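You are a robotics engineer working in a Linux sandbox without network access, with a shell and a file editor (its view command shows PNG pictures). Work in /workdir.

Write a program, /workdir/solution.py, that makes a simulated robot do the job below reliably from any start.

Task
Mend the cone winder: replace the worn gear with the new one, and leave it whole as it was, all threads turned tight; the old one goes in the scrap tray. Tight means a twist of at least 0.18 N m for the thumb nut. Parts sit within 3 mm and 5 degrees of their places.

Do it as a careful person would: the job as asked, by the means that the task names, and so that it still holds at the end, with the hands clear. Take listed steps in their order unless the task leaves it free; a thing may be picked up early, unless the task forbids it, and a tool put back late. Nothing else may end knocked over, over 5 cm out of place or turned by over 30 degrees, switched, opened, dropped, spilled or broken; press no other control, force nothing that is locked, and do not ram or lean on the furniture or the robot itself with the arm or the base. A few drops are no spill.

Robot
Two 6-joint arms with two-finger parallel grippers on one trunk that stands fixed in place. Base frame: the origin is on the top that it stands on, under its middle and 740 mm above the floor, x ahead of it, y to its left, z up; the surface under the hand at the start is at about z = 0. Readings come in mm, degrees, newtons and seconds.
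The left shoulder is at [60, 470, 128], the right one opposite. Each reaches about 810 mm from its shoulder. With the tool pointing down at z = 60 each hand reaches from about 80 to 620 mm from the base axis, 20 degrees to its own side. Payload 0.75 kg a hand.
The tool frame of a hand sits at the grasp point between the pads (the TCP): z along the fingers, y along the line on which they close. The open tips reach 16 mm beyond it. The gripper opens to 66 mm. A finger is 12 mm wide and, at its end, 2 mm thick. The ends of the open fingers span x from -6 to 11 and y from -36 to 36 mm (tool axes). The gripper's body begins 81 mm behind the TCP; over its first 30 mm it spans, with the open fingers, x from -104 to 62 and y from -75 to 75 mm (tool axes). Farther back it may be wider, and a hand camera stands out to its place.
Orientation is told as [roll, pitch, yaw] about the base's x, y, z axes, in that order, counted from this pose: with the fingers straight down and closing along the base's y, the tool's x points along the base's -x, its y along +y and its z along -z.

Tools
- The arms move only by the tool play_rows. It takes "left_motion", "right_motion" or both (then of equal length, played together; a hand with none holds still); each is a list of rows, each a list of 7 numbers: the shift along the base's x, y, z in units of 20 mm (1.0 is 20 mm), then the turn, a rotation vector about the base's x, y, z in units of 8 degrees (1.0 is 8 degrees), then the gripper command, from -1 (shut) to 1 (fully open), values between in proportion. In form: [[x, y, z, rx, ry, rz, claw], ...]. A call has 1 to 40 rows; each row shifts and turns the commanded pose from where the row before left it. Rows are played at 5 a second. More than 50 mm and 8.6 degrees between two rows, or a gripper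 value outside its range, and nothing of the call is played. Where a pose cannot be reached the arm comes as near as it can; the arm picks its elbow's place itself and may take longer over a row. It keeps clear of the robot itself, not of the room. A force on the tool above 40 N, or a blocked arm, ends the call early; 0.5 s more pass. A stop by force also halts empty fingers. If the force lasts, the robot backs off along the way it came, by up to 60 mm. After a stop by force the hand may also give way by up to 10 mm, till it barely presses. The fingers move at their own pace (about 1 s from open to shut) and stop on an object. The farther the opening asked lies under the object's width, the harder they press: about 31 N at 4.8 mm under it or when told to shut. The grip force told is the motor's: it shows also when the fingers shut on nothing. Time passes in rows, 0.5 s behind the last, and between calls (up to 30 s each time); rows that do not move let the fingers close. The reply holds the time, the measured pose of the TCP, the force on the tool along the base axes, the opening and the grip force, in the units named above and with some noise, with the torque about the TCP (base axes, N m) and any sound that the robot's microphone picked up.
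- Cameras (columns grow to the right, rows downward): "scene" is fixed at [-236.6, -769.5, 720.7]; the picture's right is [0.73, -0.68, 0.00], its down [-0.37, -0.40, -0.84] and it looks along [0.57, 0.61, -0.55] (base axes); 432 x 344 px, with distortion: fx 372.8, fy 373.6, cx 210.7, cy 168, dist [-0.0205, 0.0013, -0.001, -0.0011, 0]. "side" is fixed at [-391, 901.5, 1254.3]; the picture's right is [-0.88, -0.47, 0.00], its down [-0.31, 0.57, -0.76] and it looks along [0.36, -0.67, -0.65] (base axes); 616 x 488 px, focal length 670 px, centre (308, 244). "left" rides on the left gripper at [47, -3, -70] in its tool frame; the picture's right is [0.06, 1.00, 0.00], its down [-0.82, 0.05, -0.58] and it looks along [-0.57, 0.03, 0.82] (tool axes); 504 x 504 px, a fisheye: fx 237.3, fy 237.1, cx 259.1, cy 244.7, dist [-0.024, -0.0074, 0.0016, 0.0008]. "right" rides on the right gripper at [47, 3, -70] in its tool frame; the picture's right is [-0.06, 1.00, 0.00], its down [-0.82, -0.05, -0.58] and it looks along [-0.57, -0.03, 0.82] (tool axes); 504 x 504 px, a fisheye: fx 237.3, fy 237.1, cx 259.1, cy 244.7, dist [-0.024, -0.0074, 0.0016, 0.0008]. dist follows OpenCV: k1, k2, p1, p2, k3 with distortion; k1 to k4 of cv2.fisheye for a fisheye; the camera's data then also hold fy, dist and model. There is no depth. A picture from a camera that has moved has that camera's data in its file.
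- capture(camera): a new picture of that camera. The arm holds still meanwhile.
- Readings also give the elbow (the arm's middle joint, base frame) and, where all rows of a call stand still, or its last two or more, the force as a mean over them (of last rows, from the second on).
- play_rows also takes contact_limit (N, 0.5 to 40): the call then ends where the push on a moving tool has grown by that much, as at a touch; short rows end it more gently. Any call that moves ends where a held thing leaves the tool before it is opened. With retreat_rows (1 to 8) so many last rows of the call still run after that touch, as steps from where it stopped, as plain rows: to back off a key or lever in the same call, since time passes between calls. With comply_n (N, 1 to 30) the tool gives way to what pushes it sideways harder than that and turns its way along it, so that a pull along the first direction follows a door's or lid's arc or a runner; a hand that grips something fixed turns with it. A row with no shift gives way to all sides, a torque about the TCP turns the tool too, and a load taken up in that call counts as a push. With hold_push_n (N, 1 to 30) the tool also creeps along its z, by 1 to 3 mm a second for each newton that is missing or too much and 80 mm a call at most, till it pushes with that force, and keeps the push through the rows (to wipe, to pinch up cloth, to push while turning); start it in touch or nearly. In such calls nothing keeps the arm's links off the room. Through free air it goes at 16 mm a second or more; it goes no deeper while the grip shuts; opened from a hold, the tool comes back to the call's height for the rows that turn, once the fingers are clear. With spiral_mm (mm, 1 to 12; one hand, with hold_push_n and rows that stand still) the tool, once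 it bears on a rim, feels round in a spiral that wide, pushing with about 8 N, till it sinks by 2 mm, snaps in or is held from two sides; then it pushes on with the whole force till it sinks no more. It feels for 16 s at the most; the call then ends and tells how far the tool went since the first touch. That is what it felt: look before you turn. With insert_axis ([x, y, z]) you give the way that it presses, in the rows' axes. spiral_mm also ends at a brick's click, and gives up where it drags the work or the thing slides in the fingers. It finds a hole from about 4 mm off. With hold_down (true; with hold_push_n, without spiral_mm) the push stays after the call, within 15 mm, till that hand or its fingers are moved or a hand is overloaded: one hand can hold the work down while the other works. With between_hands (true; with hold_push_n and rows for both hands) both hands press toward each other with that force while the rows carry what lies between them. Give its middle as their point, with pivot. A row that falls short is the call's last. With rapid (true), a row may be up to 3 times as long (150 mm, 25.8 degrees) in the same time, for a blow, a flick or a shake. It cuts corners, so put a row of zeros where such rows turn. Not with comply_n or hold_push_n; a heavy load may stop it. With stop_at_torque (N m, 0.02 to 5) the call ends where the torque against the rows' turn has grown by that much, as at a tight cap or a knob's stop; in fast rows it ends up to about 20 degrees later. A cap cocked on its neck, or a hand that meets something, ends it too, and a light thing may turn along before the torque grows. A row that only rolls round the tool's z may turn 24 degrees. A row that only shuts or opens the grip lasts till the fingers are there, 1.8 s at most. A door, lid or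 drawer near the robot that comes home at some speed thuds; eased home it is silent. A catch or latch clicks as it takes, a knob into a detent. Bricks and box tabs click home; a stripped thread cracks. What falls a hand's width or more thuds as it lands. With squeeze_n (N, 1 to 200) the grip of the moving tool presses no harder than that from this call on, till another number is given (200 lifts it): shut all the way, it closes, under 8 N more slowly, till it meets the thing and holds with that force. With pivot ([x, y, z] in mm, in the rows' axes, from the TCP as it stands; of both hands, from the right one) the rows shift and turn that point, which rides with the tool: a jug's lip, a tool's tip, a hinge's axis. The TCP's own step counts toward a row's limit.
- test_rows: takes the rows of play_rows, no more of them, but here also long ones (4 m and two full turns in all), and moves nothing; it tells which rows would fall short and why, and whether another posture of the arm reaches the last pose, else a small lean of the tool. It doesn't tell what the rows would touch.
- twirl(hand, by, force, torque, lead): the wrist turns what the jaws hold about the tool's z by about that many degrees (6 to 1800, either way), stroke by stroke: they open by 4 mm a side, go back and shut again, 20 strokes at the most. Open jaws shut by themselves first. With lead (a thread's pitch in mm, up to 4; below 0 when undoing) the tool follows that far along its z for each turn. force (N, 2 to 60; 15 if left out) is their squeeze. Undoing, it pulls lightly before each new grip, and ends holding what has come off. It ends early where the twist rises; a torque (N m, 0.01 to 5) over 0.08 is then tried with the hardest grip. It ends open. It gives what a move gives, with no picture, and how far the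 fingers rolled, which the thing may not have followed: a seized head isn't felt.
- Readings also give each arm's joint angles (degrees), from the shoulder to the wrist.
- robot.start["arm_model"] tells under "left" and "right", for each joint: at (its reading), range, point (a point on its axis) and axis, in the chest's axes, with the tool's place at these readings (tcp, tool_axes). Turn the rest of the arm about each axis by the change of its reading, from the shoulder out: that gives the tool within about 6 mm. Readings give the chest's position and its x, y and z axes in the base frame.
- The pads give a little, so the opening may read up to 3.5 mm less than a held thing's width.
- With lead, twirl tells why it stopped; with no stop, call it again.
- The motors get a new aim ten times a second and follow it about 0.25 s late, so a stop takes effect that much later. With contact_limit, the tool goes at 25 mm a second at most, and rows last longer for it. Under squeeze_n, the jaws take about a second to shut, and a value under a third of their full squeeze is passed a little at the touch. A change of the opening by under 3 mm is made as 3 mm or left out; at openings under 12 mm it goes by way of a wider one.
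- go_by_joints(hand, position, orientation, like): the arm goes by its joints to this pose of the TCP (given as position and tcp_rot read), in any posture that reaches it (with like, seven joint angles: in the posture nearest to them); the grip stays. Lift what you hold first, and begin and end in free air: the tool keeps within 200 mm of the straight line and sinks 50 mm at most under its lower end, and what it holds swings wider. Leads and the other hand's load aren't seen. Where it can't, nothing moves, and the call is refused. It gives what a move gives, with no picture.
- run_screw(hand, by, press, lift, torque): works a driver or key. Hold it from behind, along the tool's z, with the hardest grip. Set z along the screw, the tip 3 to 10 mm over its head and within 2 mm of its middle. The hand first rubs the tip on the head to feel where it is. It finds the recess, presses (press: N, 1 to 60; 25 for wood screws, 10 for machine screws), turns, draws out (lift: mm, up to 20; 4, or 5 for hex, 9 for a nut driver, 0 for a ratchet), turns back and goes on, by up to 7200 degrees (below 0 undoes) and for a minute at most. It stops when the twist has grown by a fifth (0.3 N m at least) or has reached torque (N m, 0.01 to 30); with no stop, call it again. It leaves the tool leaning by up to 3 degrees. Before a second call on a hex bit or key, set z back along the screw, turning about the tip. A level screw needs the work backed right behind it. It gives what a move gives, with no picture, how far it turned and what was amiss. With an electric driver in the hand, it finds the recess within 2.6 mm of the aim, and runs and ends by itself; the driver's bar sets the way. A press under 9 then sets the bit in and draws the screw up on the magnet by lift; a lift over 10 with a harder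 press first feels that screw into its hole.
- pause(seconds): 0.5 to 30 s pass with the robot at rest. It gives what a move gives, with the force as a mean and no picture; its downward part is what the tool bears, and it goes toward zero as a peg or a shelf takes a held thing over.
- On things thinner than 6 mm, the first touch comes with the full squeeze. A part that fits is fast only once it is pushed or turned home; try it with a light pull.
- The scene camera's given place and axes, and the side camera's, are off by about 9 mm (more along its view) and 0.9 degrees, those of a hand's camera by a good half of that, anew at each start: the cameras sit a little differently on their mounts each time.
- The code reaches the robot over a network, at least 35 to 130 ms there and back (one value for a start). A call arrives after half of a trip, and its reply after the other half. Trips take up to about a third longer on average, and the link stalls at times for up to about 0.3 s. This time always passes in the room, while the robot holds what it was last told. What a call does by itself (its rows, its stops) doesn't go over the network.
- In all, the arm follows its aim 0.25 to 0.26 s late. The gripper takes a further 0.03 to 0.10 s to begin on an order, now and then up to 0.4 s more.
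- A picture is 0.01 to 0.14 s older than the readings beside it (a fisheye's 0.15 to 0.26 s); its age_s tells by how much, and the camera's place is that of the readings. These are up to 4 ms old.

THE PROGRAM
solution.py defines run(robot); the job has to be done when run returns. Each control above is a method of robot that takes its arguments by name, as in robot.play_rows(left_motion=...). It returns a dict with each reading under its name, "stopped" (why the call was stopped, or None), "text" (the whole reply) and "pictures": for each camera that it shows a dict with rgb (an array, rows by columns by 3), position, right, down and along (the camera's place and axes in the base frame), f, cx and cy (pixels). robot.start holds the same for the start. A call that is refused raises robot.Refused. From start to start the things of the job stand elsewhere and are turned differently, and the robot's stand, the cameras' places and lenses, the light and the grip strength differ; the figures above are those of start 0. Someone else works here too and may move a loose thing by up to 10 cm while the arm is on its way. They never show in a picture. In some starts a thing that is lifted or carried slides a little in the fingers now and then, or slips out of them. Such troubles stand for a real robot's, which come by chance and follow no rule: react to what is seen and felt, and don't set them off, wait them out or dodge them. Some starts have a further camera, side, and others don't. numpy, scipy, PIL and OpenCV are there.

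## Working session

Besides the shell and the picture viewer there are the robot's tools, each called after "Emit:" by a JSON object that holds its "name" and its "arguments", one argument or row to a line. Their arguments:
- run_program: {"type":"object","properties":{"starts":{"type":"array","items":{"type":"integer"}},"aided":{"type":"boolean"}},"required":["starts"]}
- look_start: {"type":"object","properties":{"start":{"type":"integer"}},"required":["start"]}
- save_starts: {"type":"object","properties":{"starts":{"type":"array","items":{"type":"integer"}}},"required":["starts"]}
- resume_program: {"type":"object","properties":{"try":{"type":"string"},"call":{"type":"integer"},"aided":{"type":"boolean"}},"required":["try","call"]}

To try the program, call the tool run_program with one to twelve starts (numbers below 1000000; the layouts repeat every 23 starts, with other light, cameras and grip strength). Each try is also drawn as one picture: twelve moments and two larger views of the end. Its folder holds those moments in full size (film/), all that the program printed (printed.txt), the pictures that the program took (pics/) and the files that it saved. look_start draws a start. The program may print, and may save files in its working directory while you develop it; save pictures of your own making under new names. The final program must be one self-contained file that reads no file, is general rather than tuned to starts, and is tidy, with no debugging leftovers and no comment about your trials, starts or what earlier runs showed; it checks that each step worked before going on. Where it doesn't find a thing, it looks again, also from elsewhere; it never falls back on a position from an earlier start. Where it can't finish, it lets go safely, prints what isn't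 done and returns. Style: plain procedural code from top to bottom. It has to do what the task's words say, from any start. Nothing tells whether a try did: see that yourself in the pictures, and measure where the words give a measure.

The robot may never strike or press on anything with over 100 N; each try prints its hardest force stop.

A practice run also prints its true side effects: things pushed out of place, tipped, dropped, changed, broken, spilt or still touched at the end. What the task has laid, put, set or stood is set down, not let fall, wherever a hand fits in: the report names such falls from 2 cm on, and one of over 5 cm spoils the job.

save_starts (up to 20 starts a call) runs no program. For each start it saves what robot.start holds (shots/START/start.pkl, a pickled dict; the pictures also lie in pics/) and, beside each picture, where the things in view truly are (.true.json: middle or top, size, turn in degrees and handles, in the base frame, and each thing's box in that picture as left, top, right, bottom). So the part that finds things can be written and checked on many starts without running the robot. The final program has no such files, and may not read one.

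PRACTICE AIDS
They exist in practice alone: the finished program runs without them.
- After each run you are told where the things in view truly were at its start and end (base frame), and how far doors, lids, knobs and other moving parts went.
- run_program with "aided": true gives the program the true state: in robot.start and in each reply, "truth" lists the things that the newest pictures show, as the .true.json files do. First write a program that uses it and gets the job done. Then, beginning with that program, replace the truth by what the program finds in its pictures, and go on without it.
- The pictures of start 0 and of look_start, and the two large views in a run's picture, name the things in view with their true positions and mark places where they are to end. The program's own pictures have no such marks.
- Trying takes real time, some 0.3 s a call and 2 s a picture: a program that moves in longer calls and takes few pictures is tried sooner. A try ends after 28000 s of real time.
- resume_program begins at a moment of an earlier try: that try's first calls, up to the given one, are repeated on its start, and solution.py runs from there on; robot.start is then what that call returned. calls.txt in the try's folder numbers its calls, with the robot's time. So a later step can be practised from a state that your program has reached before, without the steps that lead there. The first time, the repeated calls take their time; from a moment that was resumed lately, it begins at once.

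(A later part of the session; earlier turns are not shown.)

View /workdir/runs/043_start110/film.png

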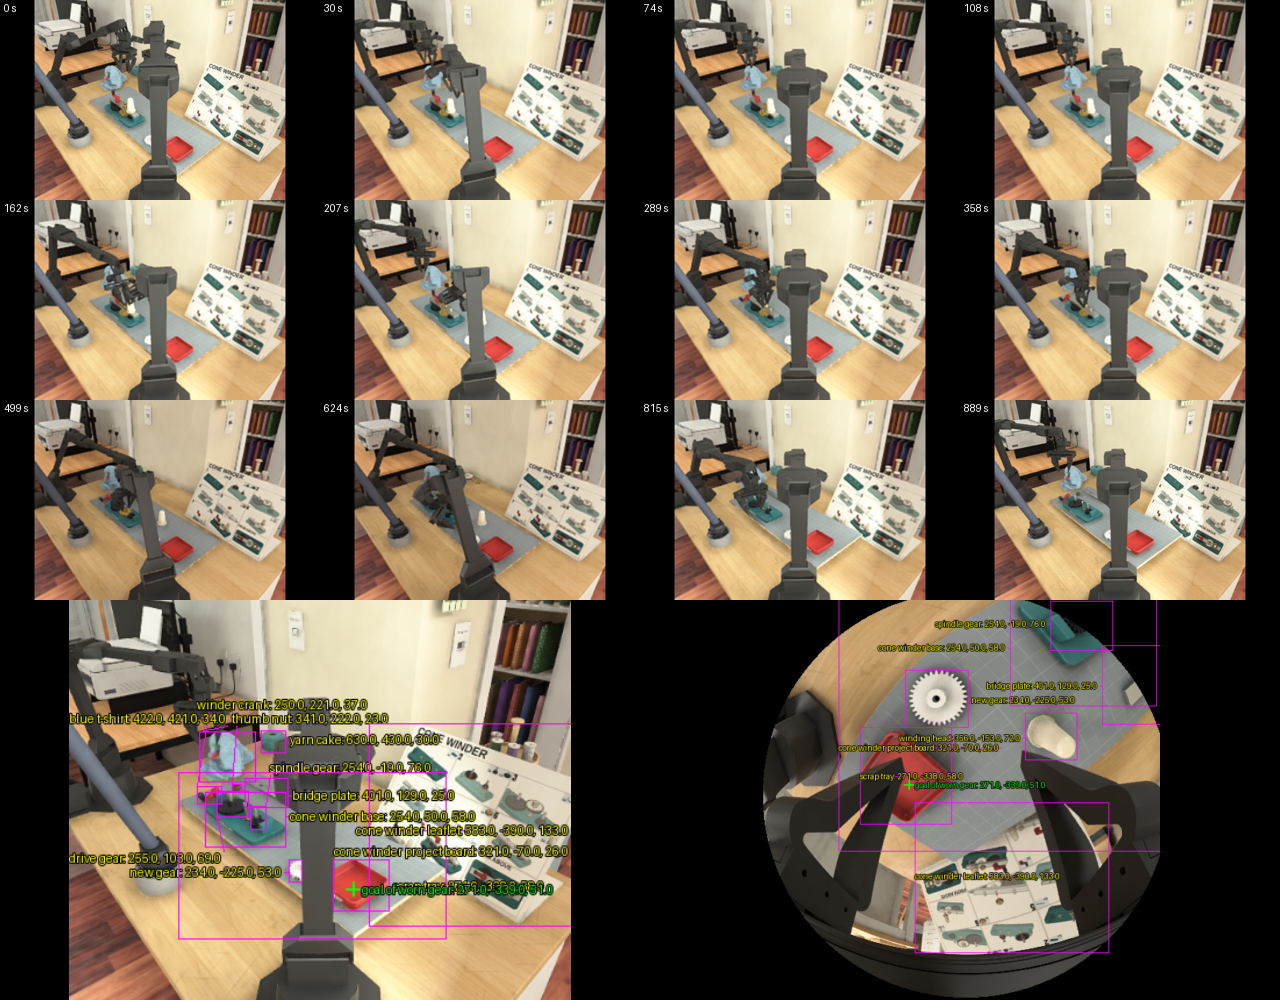

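```bash
cd /workdir; cat dev/p4_look.py
```

```text
# ---------------------------------------------------------------- seeing where the hands and the parts are


def prepare(pic):
    pic = dict(pic)
    pic["image"] = pic["rgb"].astype(np.float32)
    return pic


def project_any(pic, points):
    """Pixels of points in the frame of any camera, and whether they are in its picture."""
    if pic.get("model") == "fisheye":
        pixels = project(pic, points)
        return pixels, in_view(pic, pixels, 3)
    flat = points[..., :2] / np.maximum(points[..., 2:], 1)
    flat = flat * (1 + pic.get("dist", [0])[0] * np.minimum((flat ** 2).sum(-1, keepdims=True), 2))
    pixels = flat * [pic["f"], pic.get("fy", pic["f"])] + [pic["cx"], pic["cy"]]
    return pixels, (pixels > 0).all(-1) & (pixels < np.array(pic["rgb"].shape[1::-1]) - 1).all(-1)


def guess_winder(pictures, around, span, yaws):
    """The pose in the base frame at which the winder's teal base and red crank best match the pictures."""
    inner = [(x, y, 30) for x in (-46, -38, 38, 46) for y in range(-90, 135, 14) if abs(x) > 40 or abs(y + 55) < 25]
    outer = [(x, y, 22) for x in (-62, 62) for y in range(-90, 135, 14)]
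    outer += [(x, y, 22) for x in range(-40, 41, 16) for y in (-113, 153)]
    crank = [(0, y, 94) for y in (66, 72, 78, 90, 98)]
    points = np.array(inner + outer + crank, float)
    offsets = np.arange(-span, span + 1, 6.0)
    shifts = np.stack(np.meshgrid(offsets, offsets, [0.0]), -1).reshape(-1, 1, 3)
    scores = np.zeros((len(yaws), len(shifts)))
    for pic in pictures:
        tone = tones(cv2.GaussianBlur(pic["rgb"], (0, 0), 1.0))
        teal = np.clip((-tone[..., 1] - 0.25) / 0.2, 0, 1) * (np.abs(tone[..., 2]) < 0.25)
        red = np.clip((tone[..., 1] - 0.45) / 0.25, 0, 1)
        maps = [cv2.GaussianBlur(m.astype(np.float32), (0, 0), blur) for m, blur in ((teal, 2), (red, 4))]
        for number, yaw in enumerate(yaws):
            placed = apply(around @ pose(turn=(0, 0, yaw)), points) + shifts
            pixels, seen = project_any(pic, apply(inv(camera_pose(pic)), placed))
            teal, red = [sample(m, pixels) * seen for m in maps]
            scores[number] += teal[:, :len(inner)].mean(1) - teal[:, len(inner):-len(crank)].mean(1)
            scores[number] += 0.3 * red[:, -len(crank):].mean(1)
    number, best = np.unravel_index(scores.argmax(), scores.shape)
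    return moved(around @ pose(turn=(0, 0, yaws[number])), shifts[best, 0])


def snap(hand):
    """A picture from a hand's camera, with the room's pose in it as the arm's joints tell it."""
    time.sleep(0.4)  # a picture is older than the readings beside it, so the arm has to stand for a moment
    reply = session["robot"].capture(camera=hand)
    pic = prepare(reply["pictures"][hand])
    pic["hand"], pic["tool"] = hand, inv(arms[hand]["mount"])
    pic["fingers"] = finger_shape(float(reading(hand, "width")))
    arms[hand]["q"] = solve(hand, camera_pose(pic) @ inv(arms[hand]["given mount"]), arms[hand]["q"])
    pic["room"] = pic["tool"] @ inv(hand_pose(hand))
    return pic


def frame_of(holder):
    """The pose in the room of what a part can be on: the room itself, a hand or another part."""
    if holder == "room":
        return np.eye(4)
    return hand_pose(holder) if holder in HANDS else frame_of(parts[holder]["on"]) @ parts[holder]["pose"]


def note(name, holder, T):
    """Remembers that a part is on this holder, at pose T in the room."""
    parts[name] = {"on": holder, "pose": inv(frame_of(holder)) @ T}


def other(hand):
    return HANDS[1 - HANDS.index(hand)]


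def scene_of(pic):
    """What a picture is expected to show."""
    hand = pic["hand"]
    scene = {name: (SHAPES[name], pic["room"] @ frame_of(name)) for name in parts}
    scene.update({name: (SHAPES[name], pic["tool"] @ part["pose"]) for name, part in parts.items() if part["on"] == hand})
    scene[hand] = (pic["fingers"], pic["tool"])
    scene[other(hand)] = (finger_shape(float(reading(other(hand), "width"))), pic["room"] @ hand_pose(other(hand)))
    return scene


def modelled(hand, q, errors):
    """The hand's pose as its camera would tell it, given the errors of the joints' readings, of the arm's place and
    of the camera's mount; and how that pose changes with each error."""
    frame = moved(arms[hand]["first frame"], errors[6:12])
    T, J = chain(hand, q + errors[:6])
    T, R, one, nil = frame @ T, frame[:3, :3], np.eye(3), np.zeros((3, 3))
    lever = np.radians(np.cross(one, T[:3, 3] - frame[:3, 3])).T
    J = np.block([[R @ J[:3], one, lever, T[:3, :3], nil], [R @ J[3:], nil, one, nil, T[:3, :3]]])
    return T @ pose(errors[12:15], errors[15:]), J


def calibrate():
    """Finds both arms' errors and the winder's place on the board from all sightings so far, by a Kalman filter."""
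    spread = [2, 2, 2, 3.5, 3, 2.5, 50, 50, 3, 0.3, 0.3, 5, 0.4, 0.3, 0.4, 0.2, 0.2, 0.2]
    places = {"left": slice(3, 21), "right": slice(21, 39)}
    for _ in range(3):
        known, state, doubt = session["errors"], np.zeros(39), np.diag(np.r_[0.4, 0.4, 0.1, spread, spread] ** 2)
        for hand, q, seen, base, noise, drift in session["sightings"]:
            doubt[:3, :3] += drift ** 2 * np.diag([1, 1, 0.2])
            doubt[places[hand], places[hand]][:6, :6] += 0.008 ** 2 * np.eye(6)
            G = np.zeros((9, 39))
            G[:3, :3] = np.eye(3)
            T, G[3:, places[hand]] = modelled(hand, q, known[places[hand]])
            miss = np.r_[base - known[:3], gap(T, seen)] - G @ (state - known)
            expected = G @ doubt @ G.T
            oddness = max(1.0, miss @ np.linalg.solve(expected + noise, miss) / 20)
            gain = doubt @ G.T @ inv(expected + oddness * noise)
            state, doubt = state + gain @ miss, doubt - gain @ G @ doubt
        session["errors"] = state
    parts["base"]["pose"] = pose((*state[:2], 0), state[2] * Z)
    for hand, place in places.items():
        arm, errors = arms[hand], state[place]
        arm["offsets"], arm["frame"] = errors[:6], moved(arm["first frame"], errors[6:12])
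        arm["mount"] = pose(errors[12:15], errors[15:]) @ arm["finger mount"]


# What a picture tells: whether it could be placed at all, how many points of the winder's outline fit and their share
# of all, the camera's pose in the room, the winder's x, y and yaw, and the covariance of these.
Sight = namedtuple("Sight", "placed count share camera base doubt")


def sight(pic, guess, reaches, spread, base_spread):
    """Fits the board and the winder to a picture, starting from a guess of the winder's pose."""
    hand, scene = pic["hand"], scene_of(pic)
    winder = ["base"] + [name for name in parts if place_of(name) == "base"]
    scene.update({name: (SHAPES[name], pic["room"] @ guess @ inv(frame_of("base")) @ frame_of(name)) for name in winder})
    outside = [name for name in scene if name != hand and place_of(name) != hand]
    movers = [(winder, pic["room"] @ pose(guess[:3, 3]), base_spread * np.array([1, 1, 0, 0, 0, 0.5])),
              (outside, pic["room"] @ pose(hand_pose(hand)[:3, 3]), spread)]
    winder = [name for name in winder if name not in TOOTHED]
    scene, quality, doubt = fit(pic, scene, ["board"] + winder, movers, reaches, set(winder[1:]) - session["untouched"])
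    count, share = tally(quality, "board", *winder)
    camera = inv(scene["board"][1])
    base = gap(np.eye(4), camera @ scene["base"][1])[[0, 1, 5]]
    log("look", hand, " ".join(f"{n[:2]}{c}/{s}" for n, (c, s) in quality.items()), gap(hand_pose(hand), camera @ pic["tool"]), hand_pose(hand)[:3, 3].round(), base, session["errors"][:3])
    return Sight(count >= 80 and share >= 0.55, *tally(quality, *winder), camera, base, doubt)


def shows_winder(seen):
    return seen.placed and seen.count >= 40 and seen.share >= 0.55


def learn_from(pic, seen):
    """Learns from a sight where the hand and the winder truly are. Returns whether the winder is clearly seen."""
    hand = pic["hand"]
    if seen.placed:
        signs, floor = np.r_[np.ones(3), -np.ones(6)], np.array([0.3, 0.3, 0.1, 0.25, 0.25, 0.25, 0.06, 0.06, 0.04])
        noise = seen.doubt * np.outer(signs, signs) + np.diag(floor ** 2)
        shift = seen.base - session["errors"][:3]
        pushed = shows_winder(seen) and shift @ np.linalg.solve(noise[:3, :3], shift) > 16
        sighted, drift = seen.camera @ inv(arms[hand]["finger mount"]), 30 + size(shift) if pushed else session["drift"]
        session["sightings"].append((hand, arms[hand]["q"], sighted, seen.base, noise, drift))
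        session["drift"] = 0.03
        calibrate()
        pic["tool"] = inv(arms[hand]["mount"])
        pic["room"] = pic["tool"] @ inv(hand_pose(hand))
    return shows_winder(seen)


def best_sight(pic):
    """The best fit of the winder: where it should be, slid along its length (which shows least), or farther off."""
    known = frame_of("base")
    best = sight(pic, known, (6, 3, 2, 2), (3, 3, 3, 0.7, 0.7, 0.7), 1.5)
    if best.share < 0.85 and len(outline(pic, scene_of(pic), ["base"])["points"]) > 80:
        guesses = [known @ pose(slide * Y) for slide in (0, -8, 8)]
        if not shows_winder(best):
            camera = dict(zip(("right", "down", "along", "position"), inv(pic["room"])[:3].T))
            guesses.append(guess_winder([{**pic, **camera}], known, 108, np.arange(-40, 41, 4)))
        for guess in guesses:
            seen = sight(pic, guess, (20, 14, 10, 6, 3, 2), (1, 1, 1, 0.3, 0.3, 0.3), 10)
            if shows_winder(seen) and seen.share > best.share + 0.08 and seen.count > best.count + 15:
                best = seen
    return best


def look(hand):
    """Takes a picture and learns from it."""
    pic, before = snap(hand), frame_of("base")
    learn_from(pic, best_sight(pic))
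    keep(pic)
    if size(gap(before, frame_of("base"))) > 10:
        raise Mishap("the winder has moved")
    return pic


def find_mount(hand, pic):
    """Finds how the camera sits on the hand from the fingers' outline."""
    given = inv(arms[hand]["given mount"])
    backdrop = [slab("mat", (0, 0), (3000, 3000), 1, [(0, 200), (0, 210)], step=1e4, trust=0)]

    def fitted(T, spread, reaches):
        scene = {hand: (pic["fingers"], T), "backdrop": (backdrop, given)}
        scene, quality, _ = fit(pic, scene, [hand], [([hand], T, spread)], reaches)
        return (*tally(quality, hand), scene[hand][1])

    shifts = np.r_[np.zeros((1, 3)), 5 * np.eye(3), -5 * np.eye(3)]
    tries = [fitted(given @ pose(shift), (4, 4, 4, 0.1, 0.1, 0.1), (14, 8, 4, 2)) for shift in shifts]
    count, share, T = fitted(max(tries, key=lambda found: found[0])[2], (2, 2, 2, 0.3, 0.3, 0.3), (4, 2, 2))
    log("mount", hand, count, round(share, 2), gap(arms[hand]["given mount"], inv(T)))
    if share > 0.7:
        arms[hand]["mount"] = arms[hand]["finger mount"] = inv(T)
    return share > 0.7


def get_bearings(hand, views):
    """Calibrates a hand's camera and its arm from pictures of the winder at these poses."""
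    arm, mounted, found = arms[hand], False, 0
    swing(hand, views[0])
    for view in views:
        go(hand, view)
        pic = snap(hand)
        if found:
            found += learn_from(pic, sight(pic, frame_of("base"), (14, 8, 4, 2, 2), (8, 8, 8, 2, 2, 2), 0.5))
            continue
        mounted = mounted or find_mount(hand, pic)
        if mounted:
            frame, winder = arm["frame"], guess_winder([pic], inv(arm["first frame"]), 66, np.arange(-10, 11, 2.5))
            arm["frame"] = inv(winder) @ camera_pose(pic) @ inv(arm["mount"]) @ inv(chain(hand, arm["q"])[0])
            pic = snap(hand)
            found = int(learn_from(pic, sight(pic, frame_of("base"), (20, 14, 10, 6, 3, 2), (20, 20, 20, 4, 4, 4), 0.5)))
            arm["frame"] = arm["frame"] if found else frame
    if found < 2:
        raise Mishap(f"the {hand} camera did not find the winder")


# ---------------------------------------------------------------- finding the loose parts


def tooth_phase(pic, T):
    """The turn about its axis that puts the teeth of a gear at pose T (camera's frame) on those in the picture."""
    a = np.radians(np.arange(0, 360, 1.0))
    ring = apply(T, np.c_[32 * np.cos(a), 32 * np.sin(a), np.full(360, 8.0)])
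    level = tones(sample(pic["image"], project(pic, ring)[None]))[0, :, 0]
    return np.degrees(np.angle(((level - level.mean()) * np.exp(32j * a)).sum())) / 32


def refit(pic, name, guess, about, spread, reaches=(6, 3, 2, 2)):
    """Fits a part near a guess of its pose. spread is in the axes of the frame about; both are given in the room.

    Returns how many points of its outline fit, their share of all, and its pose.
    """
    scene, frame = scene_of(pic), pic["room"] @ about
    scene[name] = (SHAPES[name], pic["room"] @ guess)
    scene, quality, _ = fit(pic, scene, [name], [([name], frame, spread)], reaches)
    if name in TOOTHED:
        T = scene[name][1] @ pose(turn=tooth_phase(pic, scene[name][1]) * Z)
        scene[name] = (TOOTHED[name], T)
        scene, quality, _ = fit(pic, scene, [name], [([name], T, (0, 0, 0, 0, 0, 3)), ([name], frame, spread)], (3, 2, 2))
    return (*tally(quality, name), inv(pic["room"]) @ scene[name][1])


def middle_of(name, T):
    return apply(T, (CORNERS[name].min(0) + CORNERS[name].max(0)) / 2)


def place_of(name):
    """What a part is on, or None while it is not known where it is."""
    return parts[name]["on"] if name in parts else None


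def load_of(hand):
    return next((name for name in parts if place_of(name) == hand), None)


def lose(name):
    session["last seen"][name] = middle_of(name, frame_of(name))[:2]
    del parts[name]


def off_seat(name, T):
    """The shift and the turn by which a part at pose T is off its place on the winder; a round part's own turn aside."""
    seat = frame_of("base") @ SEATS[name]
    if name in ROUND:
        return np.r_[T[:3, 3] - seat[:3, 3], angle_between(T[:3, 2], Z), 0, 0]
    return gap(seat, T)


def ground_near(place, name):
    """A function that gives the height of what a part would lie on, at points near a place."""
    span = np.ptp(CORNERS[name], axis=0).max() * 0.6 + 20
    steps, eye = np.arange(-span, span, 2.0), np.r_[place[:2], 5000]
    scene = {thing: (SHAPES[thing], pose(-eye) @ frame_of(thing)) for thing in parts if thing != name and place_of(thing) not in HANDS}
    directions = unit(np.stack(np.meshgrid(steps, steps, [-5000.0], indexing="ij"), -1).reshape(-1, 3))
    heights = np.maximum(0, 5000 + directions[:, 2] * cast(scene, directions)[0]).reshape(len(steps), -1)

    def ground(points):
        cells = np.clip(np.round((points[..., :2] - place[:2] + span) / 2), 0, len(steps) - 1).astype(int)
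        return heights[cells[..., 0], cells[..., 1]]

    return ground


LEANS = np.array([pose(turn=(x, y, 0)) for x in range(-21, 22, 3) for y in range(-21, 22, 3)])


def resting(name, place, turn, ground, scale=1.0):
    """The pose of a part that lies with its middle over a place, turned so; on uneven ground it leans.

    With a scale under or over 1, it is taken to miss or to touch what is just at its edge.
    """
    T = turn @ pose(-middle_of(name, np.eye(4)))
    points = apply(T, FILLINGS[name])
    heights = (ground(scale * points + np.r_[place[:2], 0]) - LEANS[:, 2, :3] @ points.T).max(1)
    best = (heights + 20 * (1 - LEANS[:, 2, 2])).argmin()
    return pose((*place[:2], heights[best])) @ LEANS[best] @ T


def fit_lying(pic, name, guess, reaches=(8, 4, 2, 2), slack=4):
    """Fits a part that lies about. One that lies on level ground is taken to stay on it."""
    middle, corners = middle_of(name, guess), apply(guess, CORNERS[name])
    level = np.abs(ground_near(middle, name)(corners) - corners[:, 2].min()).max() < 1.5 and name not in TOOTHED
    spread = (slack, slack, 0.4, 0.3, 0.3, slack) if level else (slack, slack, 3, 6, 6, slack)
    return refit(pic, name, guess, pose(middle), spread, reaches)


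def fit_seated(pic, name, yaw=0.0, height=0.0):
    """Fits a part on its pin or shaft."""
    guess = frame_of("base") @ SEATS[name] @ pose(height * Z, yaw * Z)
    return refit(pic, name, guess, guess, (0.7, 0.7, 4, 1.5, 1.5, 0.5 if name == "bridge" else 8), (10, 6, 3, 2, 2))


def convincing(name, count, share):
    return count >= 20 and share >= (0.45 if name in ("worn gear", "tray") else 0.55)


def confirm(pic, name):
    """Whether a part still lies where it was. If so, its pose is brought up to date; if not, it counts as lost."""
    count, share, T = fit_lying(pic, name, frame_of(name))
    log("confirm", name, count, round(share, 2), T[:3, 3], T[:3, 2] * 57.3, gap(frame_of(name), T))
    note(name, "room", T) if convincing(name, count, share) else lose(name)
    return name in parts


def likeness_to(pic, name):
    """For every second pixel: its ray, how much its colour is the part's rather than that of what is known to be there,
    and the point of what is known that it would show."""
    rows, cols = pic["rgb"].shape[:2]
    pixels = np.stack(np.meshgrid(np.arange(0, cols, 2.0), np.arange(0, rows, 2.0)), -1)
    directions, camera = rays(pic, pixels), inv(pic["room"])
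    depth, paint, thing = [a.reshape(pixels.shape[:2]) for a in cast(scene_of(pic), directions.reshape(-1, 3))]
    odd = tones(cv2.GaussianBlur(pic["image"], (0, 0), 0.8)[::2, ::2]) - PAINT_TONES[paint]
    odd -= np.median(odd[thing == "board"], axis=0) if (thing == "board").sum() > 500 else 0
    contrast = PAINT_TONES[SHAPES[name][0]["paint"]] - PAINT_TONES[paint]
    strength = np.maximum((contrast ** 2).sum(-1), 0.02)
    along = (odd * contrast).sum(-1) / strength
    astray = np.sqrt(((odd - along[..., None] * contrast) ** 2).sum(-1) / strength)
    likeness = np.clip(np.minimum(along, 1.2) - 0.5 * astray, 0, 1) * in_view(pic, pixels, 4) * ~np.isin(thing, HANDS)
    ways = directions @ camera[:3, :3].T
    fall = np.maximum(-ways[..., 2], 0.05)
    depth = np.minimum(depth, camera[2, 3] / fall) - np.ptp(CORNERS[name], axis=0).min() / 2 / fall
    return directions, likeness.astype(np.float32), camera[:3, 3] + ways * depth[..., None]


def guesses_for(pic, name, around, radius):
    """Poses in which a part would cover patches of its colour, with how well each does, the best first."""
    directions, likeness, places = likeness_to(pic, name)
    camera, extent = inv(pic["room"]), np.ptp(CORNERS[name], axis=0)
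    blur = 0.15 * np.median(extent) * pic["f"] / camera[2, 3]
    smooth = cv2.GaussianBlur(likeness, (0, 0), blur) - 0.7 * cv2.GaussianBlur(likeness, (0, 0), 3 * blur)
    peaks = (smooth == cv2.dilate(smooth, np.ones((15, 15)))) & (smooth > 0.08)
    peaks &= np.linalg.norm(places[..., :2] - around, axis=-1) < radius
    guesses = []
    for row, col in sorted(np.argwhere(peaks), key=lambda peak: -smooth[tuple(peak)])[:4]:
        place = places[row, col]
        ground, width = ground_near(place, name), min(int(0.75 * extent.max() * pic["f"] / size(place - camera[:3, 3]) / 2) + 3, 90)
        patch = np.pad(likeness, 2 * width)[row:row + 4 * width + 1, col:col + 4 * width + 1]
        window = np.pad(directions, [(width, width), (width, width), (0, 0)], "edge")[row:row + 2 * width + 1, col:col + 2 * width + 1]
        for tilt, yaws in RESTS[name]:
            for yaw in yaws:
                turn = pose(turn=yaw * Z) @ pose(turn=tilt)
                T = resting(name, place, turn, ground)
                paints = cast({name: (SHAPES[name], pic["room"] @ T)}, window.reshape(-1, 3))[1]
                template = (paints == SHAPES[name][0]["paint"]).reshape(window.shape[:2]).astype(np.float32)
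                if 0 < template.mean() < 1:
                    _, score, _, best = cv2.minMaxLoc(cv2.matchTemplate(patch, template, cv2.TM_CCOEFF_NORMED))
                    middle = middle_of(name, T)
                    way = camera[:3, :3] @ rays(pic, project(pic, apply(pic["room"], middle)) + 2.0 * (np.array(best) - width))
                    guesses.append((score, camera[:3, 3] + way * (middle[2] - camera[2, 3]) / min(way[2], -0.05), turn))
    poses = []
    for score, place, turn in sorted([guess for guess in guesses if guess[0] > 0.45], key=lambda guess: -guess[0])[:8]:
        free, touching = [resting(name, place, turn, ground_near(place, name), scale) for scale in (0.85, 1.15)]
        poses += [(score, free)] + [(score, touching)] * (size(gap(free, touching)) > 2)
    return poses


def search(pic, name, around, radius=160):
    """Looks for a part by its colour and its outline, in every way that it can lie, within a radius of a place.

    Returns whether it is there beyond doubt, what it is on and its pose, or None if nothing is like it.
    """
    if name in SEATS and name in session["last seen"] and size((frame_of("base") @ SEATS[name])[:2, 3] - around) < 60:
        fits = [fit_seated(pic, name, yaw, height) for yaw in (ALL_ROUND if name == "crank" else [0]) for height in {0, LOOSE.get(name, 0)}]
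        count, share, T = max(fits, key=lambda found: found[1] * min(found[0], 40))
        log("search seat", name, count, round(share, 2), off_seat(name, T))
        if convincing(name, count, share - 0.1):
            return True, "base", T
    fits = []
    for score, guess in guesses_for(pic, name, around, radius):
        count, share, T = fit_lying(pic, name, guess, (10, 8, 6, 4, 2, 2), 10)
        log("search", name, round(score, 2), middle_of(name, guess), guess[2, :3], count, round(share, 2), middle_of(name, T), T[2, :3])
        fits.append((convincing(name, count, share), score + share, T))
    if not fits:
        return None
    sure, _, T = max(fits, key=lambda found: found[:2])
    if name == "bridge":  # its long edges fit as well when it is slid along them
        count, share, T = max((fit_lying(pic, name, T @ pose(slide * Y)) for slide in range(-42, 43, 6)), key=lambda found: found[0] * found[1])
        sure = convincing(name, count, share - 0.1)
        log("slid", count, share)
    return sure, "room", T
```

```bash
cd /workdir; grep -h "mount" runs/04[0-3]_*/log.txt | cut -c1-100; ls runs/043_start112/pics | head -20; sed -n '/^\[626\]/,/^\[700\]/p' runs/043_start110/log.txt | cut -c1-200 | head -60; cat dev/dk.py dev/showk.py
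```

```text
[6] mount right 191 1.0 [-3.6   2.82  2.15  0.08  0.14  0.05]
[42] mount left 189 1.0 [ 6.38  5.5   0.04 -0.33 -0.01  0.32]
[6] mount right 189 1.0 [ 6.45  2.2  -0.25 -0.2  -0.05  0.2 ]
[43] mount left 191 1.0 [-1.98 -2.8   2.26 -0.09 -0.05  0.1 ]
[7] mount right 190 1.0 [-2.13 -1.83  1.23  0.02  0.11 -0.08]
[43] mount left 188 1.0 [ 2.94  3.49 -2.28 -0.14  0.05  0.19]
[6] mount right 157 0.83 [ 1.26  2.68  0.78 -0.04 -0.04  0.09]
[42] mount left 191 1.0 [-1.88 -0.39  4.02  0.1  -0.06 -0.16]
[7] mount right 195 1.0 [-3.59 -0.02  8.47 -0.11 -0.14  0.22]
[43] mount left 184 1.0 [ 2.35 -0.52 -8.22 -0.07 -0.02  0.07]
[6] mount right 189 1.0 [ 1.71  7.12  1.81  0.05 -0.14 -0.11]
[43] mount left 189 1.0 [ 4.91  4.53 -0.62 -0.01 -0.08 -0.1 ]
[7] mount right 185 1.0 [-0.74  2.08 -7.08  0.16  0.   -0.13]
[43] mount left 94 0.5 [-5.    0.09 -2.15 -0.02  0.05  0.03]
[48] mount left 94 0.5 [-5.08  0.14 -1.93 -0.02  0.05  0.03]
[56] mount left 95 0.51 [-5.02  0.1  -2.08 -0.02  0.04  0.03]
[60] mount left 89 0.47 [-5.61  0.63 -0.35 -0.01  0.04  0.03]
[76] mount right 177 1.0 [-0.69  2.12 -7.25  0.14  0.01 -0.08]
[112] mount left 186 1.0 [-8.73  3.11  7.22  0.08  0.13 -0.24]
[7] mount right 191 1.0 [-5.14 -0.78  4.07 -0.1   0.08  0.13]
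[43] mount left 190 1.0 [-1.37 -0.84  2.98 -0.16 -0.12  0.19]
[7] mount right 187 1.0 [-0.11  1.99 -3.11 -0.22 -0.1   0.3 ]
[42] mount left 138 0.71 [ 1.86  0.69  5.96 -0.03 -0.13  0.04]
[7] mount right 190 0.99 [-1.13 -0.25  3.85  0.14  0.05 -0.16]
[43] mount left 188 1.0 [-3.39  0.01 -2.78 -0.19  0.05  0.25]
[7] mount right 184 0.99 [ 5.58  2.36 -7.61  0.27  0.01 -0.32]
[43] mount left 189 1.0 [ 0.09  1.48 -1.55 -0.05 -0.09 -0.06]
[6] mount right 186 1.0 [ 6.01 -3.05 -6.95  0.08 -0.15 -0.04]
[42] mount left 187 0.99 [ 1.81  6.37 -2.83 -0.3  -0.03  0.37]
000_left.json
000_left.png
000_right.json
000_right.png
000_scene.json
000_scene.png
000_side.json
000_side.png
005_right.json
005_right.png
006_right.json
006_right.png
008_right.json
008_right.png
011_right.json
011_right.png
014_right.json
014_right.png
017_right.json
017_right.png
[626] look right bo76/83 ba28/28 [ 0.19  0.22  0.04  0.01  0.12 -0.03] [ -22. -159.   54.] [-1.8  17.43 -0.44] [-1.72 17.53 -0.41]
[626] confirm worn gear 92 0.79 [  -5.63 -174.59   36.43] [ -0.96  34.52 -45.73] [-0.04  0.49  0.3   0.12 -1.36  0.99]
[630] trim 1 [0.07 0.49 0.22] [-0.49 -0.35 -0.2   0.39]
[632] shut worn gear right [ -10.96 -168.79   44.  ] [ -6.87 -48.12 -65.4 ] F [-0.3, 1.4, 2.4] M [-0.03, -0.01, -0.03] w 60.9 32.9 None []
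[633] look right bo57/65 ba0/0 [-0.05 -0.11 -0.12 -0.01  0.03 -0.03] [ -11. -168.   52.] [-1.71 17.51 -0.42] [-1.71 17.51 -0.42]
[633] grip worn gear 68 0.58 [0.11 0.04 0.13 1.64 0.21 0.28] 104
[633] travel right [ -11. -168.   52.] [ -23. -153.   62.] -170 at 232
[654] look right bo119/120 ba147/156 [ 0.41  0.71 -0.56  0.15 -0.    0.01] [ -21. -153.   62.] [-1.94 17.33 -0.36] [-1.71 17.51 -0.42]
[654] grip worn gear 97 0.77 [ 0.04  0.12  0.21 -1.66  0.37 -0.94] 104
[659] down worn gear right [ -22.16 -150.91   44.67] [  69.46    7.03 -156.19] F [-2.6, -1.8, 9.4] M [-0.02, 0.02, -0.07] w 60.9 33.0 None []
[663] travel right [ -56. -156.   75.] [   2. -182.  130.] -80 at 140
[678] look right bo0/125 ba8/40 [-0.12  0.06 -0.07  0.01  0.01  0.01] [   2. -181.  131.] [-1.68 17.44 -0.4 ] [-1.71 17.45 -0.41]
[678] search worn gear 0.56 [  -2.78 -294.14   41.15] [-0.    0.26 -0.97] 2 0.01 [  -2.61 -293.27   41.06] [ 0.01  0.26 -0.97]
[678] search worn gear 0.56 [  -2.78 -294.14   44.24] [-0.    0.26 -0.97] 0 0.0 [  -2.78 -294.14   44.24] [ 0.01  0.26 -0.97]
[678] search worn gear 0.54 [  -6.61 -294.67   40.37] [-0.04  0.18 -0.98] 2 0.01 [  -7.97 -293.15   40.24] [-0.05  0.18 -0.98]
[678] search worn gear 0.54 [  -6.61 -294.67   44.6 ] [ 0.31  0.35 -0.88] 4 0.02 [  -7.29 -295.97   44.75] [ 0.31  0.35 -0.88]
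[678] search worn gear 0.52 [  29.17 -295.49   46.17] [-0.31  0.35 -0.88] 3 0.02 [  28.76 -294.81   46.12] [-0.33  0.34 -0.88]
[678] search worn gear 0.52 [  -6.4  -300.15   46.9 ] [-0.    0.2  -0.98] 4 0.02 [  -6.63 -300.79   46.96] [ 0.01  0.21 -0.98]
[678] search worn gear 0.5 [ -11.9  -303.82   45.41] [-0.35  0.28 -0.89] 1 0.01 [ -11.88 -303.81   45.41] [-0.35  0.28 -0.89]
[678] search worn gear 0.49 [  -3.74 -308.4    42.23] [-0.26  0.33 -0.91] 2 0.01 [  -5.56 -307.02   42.1 ] [-0.28  0.32 -0.91]
[678] search worn gear 0.49 [  -3.74 -308.4    44.13] [-0.28  0.37 -0.89] 2 0.01 [  -4.16 -308.45   44.15] [-0.26  0.38 -0.89]
[678] search worn gear 0.49 [  32.08 -300.81   46.87] [ 0.    0.2  -0.98] 3 0.02 [  32.34 -300.74   46.87] [ 0.    0.2  -0.98]
[678] search worn gear 0.49 [  -3.6  -311.36   40.69] [0.   0.36 0.93] 2 0.01 [  -3.73 -309.6    40.53] [0.03 0.36 0.93]
[678] search worn gear 0.49 [  -3.6  -311.36   44.92] [0. 0. 1.] 2 0.01 [  -3.58 -312.37   45.02] [-0. -0.  1.]
[678] travel right [   2. -181.  131.] [   3. -328.  130.] -80 at 131
[682] look right bo10/96 ba0/0 [-0.    0.18 -0.15  0.04  0.01  0.02] [   3. -328.  130.] [-1.71 17.45 -0.41] [-1.71 17.45 -0.41]
[682] travel right [   3. -328.  130.] [ -68. -112.  130.] -80 at 130
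[686] look right bo86/132 ba80/154 [-0.03 -1.04 -0.68 -0.14 -0.01  0.24] [ -67. -111.  131.] [ 0.07 17.71 -0.11] [-1.71 17.45 -0.41]
[686] look right bo87/133 ba77/153 [ 0.17 -0.01 -0.01  0.01 -0.03  0.07] [ -67. -111.  131.] [ 1.11 18.76 -0.05] [-1.71 17.45 -0.41]
[686] look right bo88/133 ba59/154 [ 0.17 -0.06  0.01 -0.01 -0.03  0.07] [ -67. -111.  131.] [ 1.01 16.5   0.17] [-1.71 17.45 -0.41]
[686] look right bo88/133 ba78/154 [ 0.15  0.07 -0.01  0.02 -0.02  0.08] [ -67. -111.  131.] [ 1.04 18.88 -0.02] [-1.71 17.45 -0.41]
[686] look right bo86/133 ba29/159 [ 0.19 -0.06 -0.06 -0.   -0.02  0.05] [ -67. -111.  131.] [ 2.49 11.96  7.48] [-1.71 17.45 -0.41]
[686] travel right [ -67. -111.  131.] [  72. -252.  130.] -80 at 131
[690] look right bo0/126 ba0/0 [ 0. -0. -0.  0. -0. -0.] [  71. -253.  131.] [-1.58 17.5  -0.4 ] [-1.58 17.5  -0.4 ]
[690] search worn gear 0.59 [  38.3  -311.41   37.38] [-0.    0.26 -0.97] 4 0.02 [  39.32 -312.12   37.43] [-0.02  0.26 -0.97]
[690] search worn gear 0.59 [  38.3  -311.41   41.39] [-0.3   0.24 -0.92] 1 0.01 [  38.88 -311.28   41.38] [-0.3   0.24 -0.92]
[690] search worn gear 0.58 [  38.32 -313.36   34.02] [ 0.    0.26 -0.97] 4 0.02 [  36.84 -313.43   34.03] [ 0.03  0.26 -0.97]
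[690] search worn gear 0.58 [  38.3  -311.35   38.2 ] [-0.44  0.4  -0.81] 1 0.01 [  39.46 -311.17   38.19] [-0.46  0.37 -0.81]
[690] search worn gear 0.58 [  38.3  -311.35   41.37] [-0.31  0.35 -0.88] 0 0.0 [  38.54 -311.66   41.39] [-0.28  0.38 -0.88]
[690] search worn gear 0.58 [  38.32 -313.36   34.53] [-0.09  0.15 -0.98] 4 0.02 [  39.54 -313.73   34.56] [-0.08  0.16 -0.98]
[690] search worn gear 0.58 [  38.32 -313.36   33.74] [-0.04  0.18 -0.98] 4 0.02 [  39.46 -313.81   33.77] [-0.03  0.18 -0.98]
[690] search worn gear 0.57 [  38.32 -313.34   32.64] [-0.09  0.15 -0.98] 4 0.02 [  40.03 -313.7    32.66] [-0.08  0.15 -0.98]
[690] search worn gear 0.57 [  38.34 -315.37   33.1 ] [ 0.09  0.15 -0.98] 4 0.02 [  39.84 -315.54   33.1 ] [ 0.08  0.16 -0.98]
[690] search worn gear 0.56 [  40.07 -311.11   33.2 ] [ 0.13  0.12 -0.98] 3 0.02 [  38.96 -310.87   33.18] [ 0.12  0.13 -0.98]
[690] search worn gear 0.56 [  40.07 -311.11   35.65] [ 0.18  0.21 -0.96] 2 0.01 [  40.53 -311.29   35.66] [ 0.16  0.22 -0.96]
[690] search worn gear 0.56 [  38.33 -313.27   28.88] [ 0.  0. -1.] 0 0.0 [  38.41 -313.35   28.89] [ 0.  0. -1.]
[690] search worn gear 0.56 [  38.33 -313.27   40.31] [ 0.   -0.36 -0.93] 0 0.0 [  38.42 -313.41   40.32] [-0.02 -0.36 -0.93]
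[690] travel right [  71. -253.  131.] [  45. -347.  130.] -80 at 131
[693] look right bo0/100 ba0/0 [ 0.  0. -0.  0. -0.  0.] [  44. -345.  133.] [-1.58 17.5  -0.4 ] [-1.58 17.5  -0.4 ]
[693] travel right [  44. -345.  133.] [  72. -112.  130.] -80 at 133
[697] look right bo0/144 ba72/139 [ 1.36  1.07 -0.28  0.05 -0.15 -0.22] [  68. -114.  127.] [-1.91 17.23 -0.42] [-1.58 17.5  -0.4 ]
[697] look right bo2/144 ba69/139 [ 0.03  0.01 -0.   -0.01 -0.01 -0.01] [  68. -114.  127.] [-4.1  15.66 -0.27] [-1.58 17.5  -0.4 ]
[697] look right bo2/143 ba71/139 [ 0.03 -0.06  0.01 -0.02 -0.01  0.  ] [  68. -114.  127.] [-4.14 15.48 -0.22] [-1.58 17.5  -0.4 ]
[697] look right bo2/144 ba44/119 [ 0.03  0.01  0.   -0.   -0.01 -0.  ] [  68. -114.  127.] [-3.81 24.42 -0.75] [-1.58 17.5  -0.4 ]
[697] look right bo2/144 ba33/150 [-0.03 -0.01  0.01 -0.01  0.01 -0.01] [  68. -114.  127.] [-4.13  0.43 -0.74] [-1.58 17.5  -0.4 ]
[697] travel right [  68. -114.  127.] [ -68. -252.  130.] -80 at 130
[701] look right bo58/111 ba0/0 [-0.03 -0.03  0.03 -0.01  0.01  0.  ] [ -70. -250.  131.] [-1.58 17.5  -0.4 ] [-1.58 17.5  -0.4 ]
[701] search worn gear 0.58 [ -17.69 -311.04   42.27] [ 0.21  0.35 -0.91] 3 0.02 [ -18.68 -311.46   42.28] [ 0.23  0.33 -0.91]
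[701] search worn gear 0.58 [ -17.69 -311.04   43.92] [ 0.31  0.38 -0.87] 4 0.02 [ -17.14 -310.89   43.92] [ 0.34  0.35 -0.87]
[701] search worn gear 0.57 [ -17.15 -312.96   33.3 ] [ 0.09  0.15 -0.98] 3 0.01 [ -18.36 -313.1    33.28] [ 0.09  0.15 -0.98]
import sys; sys.path.insert(0,"/workdir/dev")
from dv import *
import pickle,glob
for f in ('p2_shapes','p3_arm','p4_look','p5_handle','p6_job'): exec(open(f'/workdir/dev/{f}.py').read())
def loadk(path):
    d=pickle.load(open(path,'rb')); d['rgb']=cv2.imdecode(d['png'],1); d['image']=d['rgb'].astype(np.float32); d['name']=path
    d['fingers']=finger_shape(d['width']); return d
def ks(run): return sorted(glob.glob(f'/workdir/runs/{run}/k*.pkl'))
def plane(pic,T,z,x0,x1,y0,y1,res=0.125):
    xs=np.arange(x0,x1,res); ys=np.arange(y0,y1,res); P=np.stack(np.meshgrid(xs,ys,[z]),-1)[:,:,0]
    return sample(pic['rgb'],project(pic,apply(T,P)))[:,:,::-1].copy()

def log(*a): print(*a)
def keep(p): pass
def enter(p):
    """make the offline state equal to that of picture p"""
    global hand_pose, reading
    parts.clear(); parts.update({k:dict(v) for k,v in p['parts'].items()}); session['untouched']=p.get('seated',p.get('untouched',set()))
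    hand_pose=lambda h:p['hands'][h]
    reading=lambda h,n:p['widths'][h]
exec(open('/workdir/dev/dk.py').read())
# usage: run t0 t1 names scale cols
run,t0,t1=sys.argv[1],float(sys.argv[2]),float(sys.argv[3]); names=sys.argv[4].split(',')
ims=[]
for k in [k for k in ks(run) if t0<=float(k.split('/k')[-1][:6])<=t1]:
    p=loadk(k); enter(p); sc=scene_of(p)
    ims.append(draw(p,sc,[n for n in names if n in sc],sc=float(sys.argv[5]),allrim=True))
grid(ims,int(sys.argv[6]),'/workdir/v/a1.png'); print(len(ims))
```

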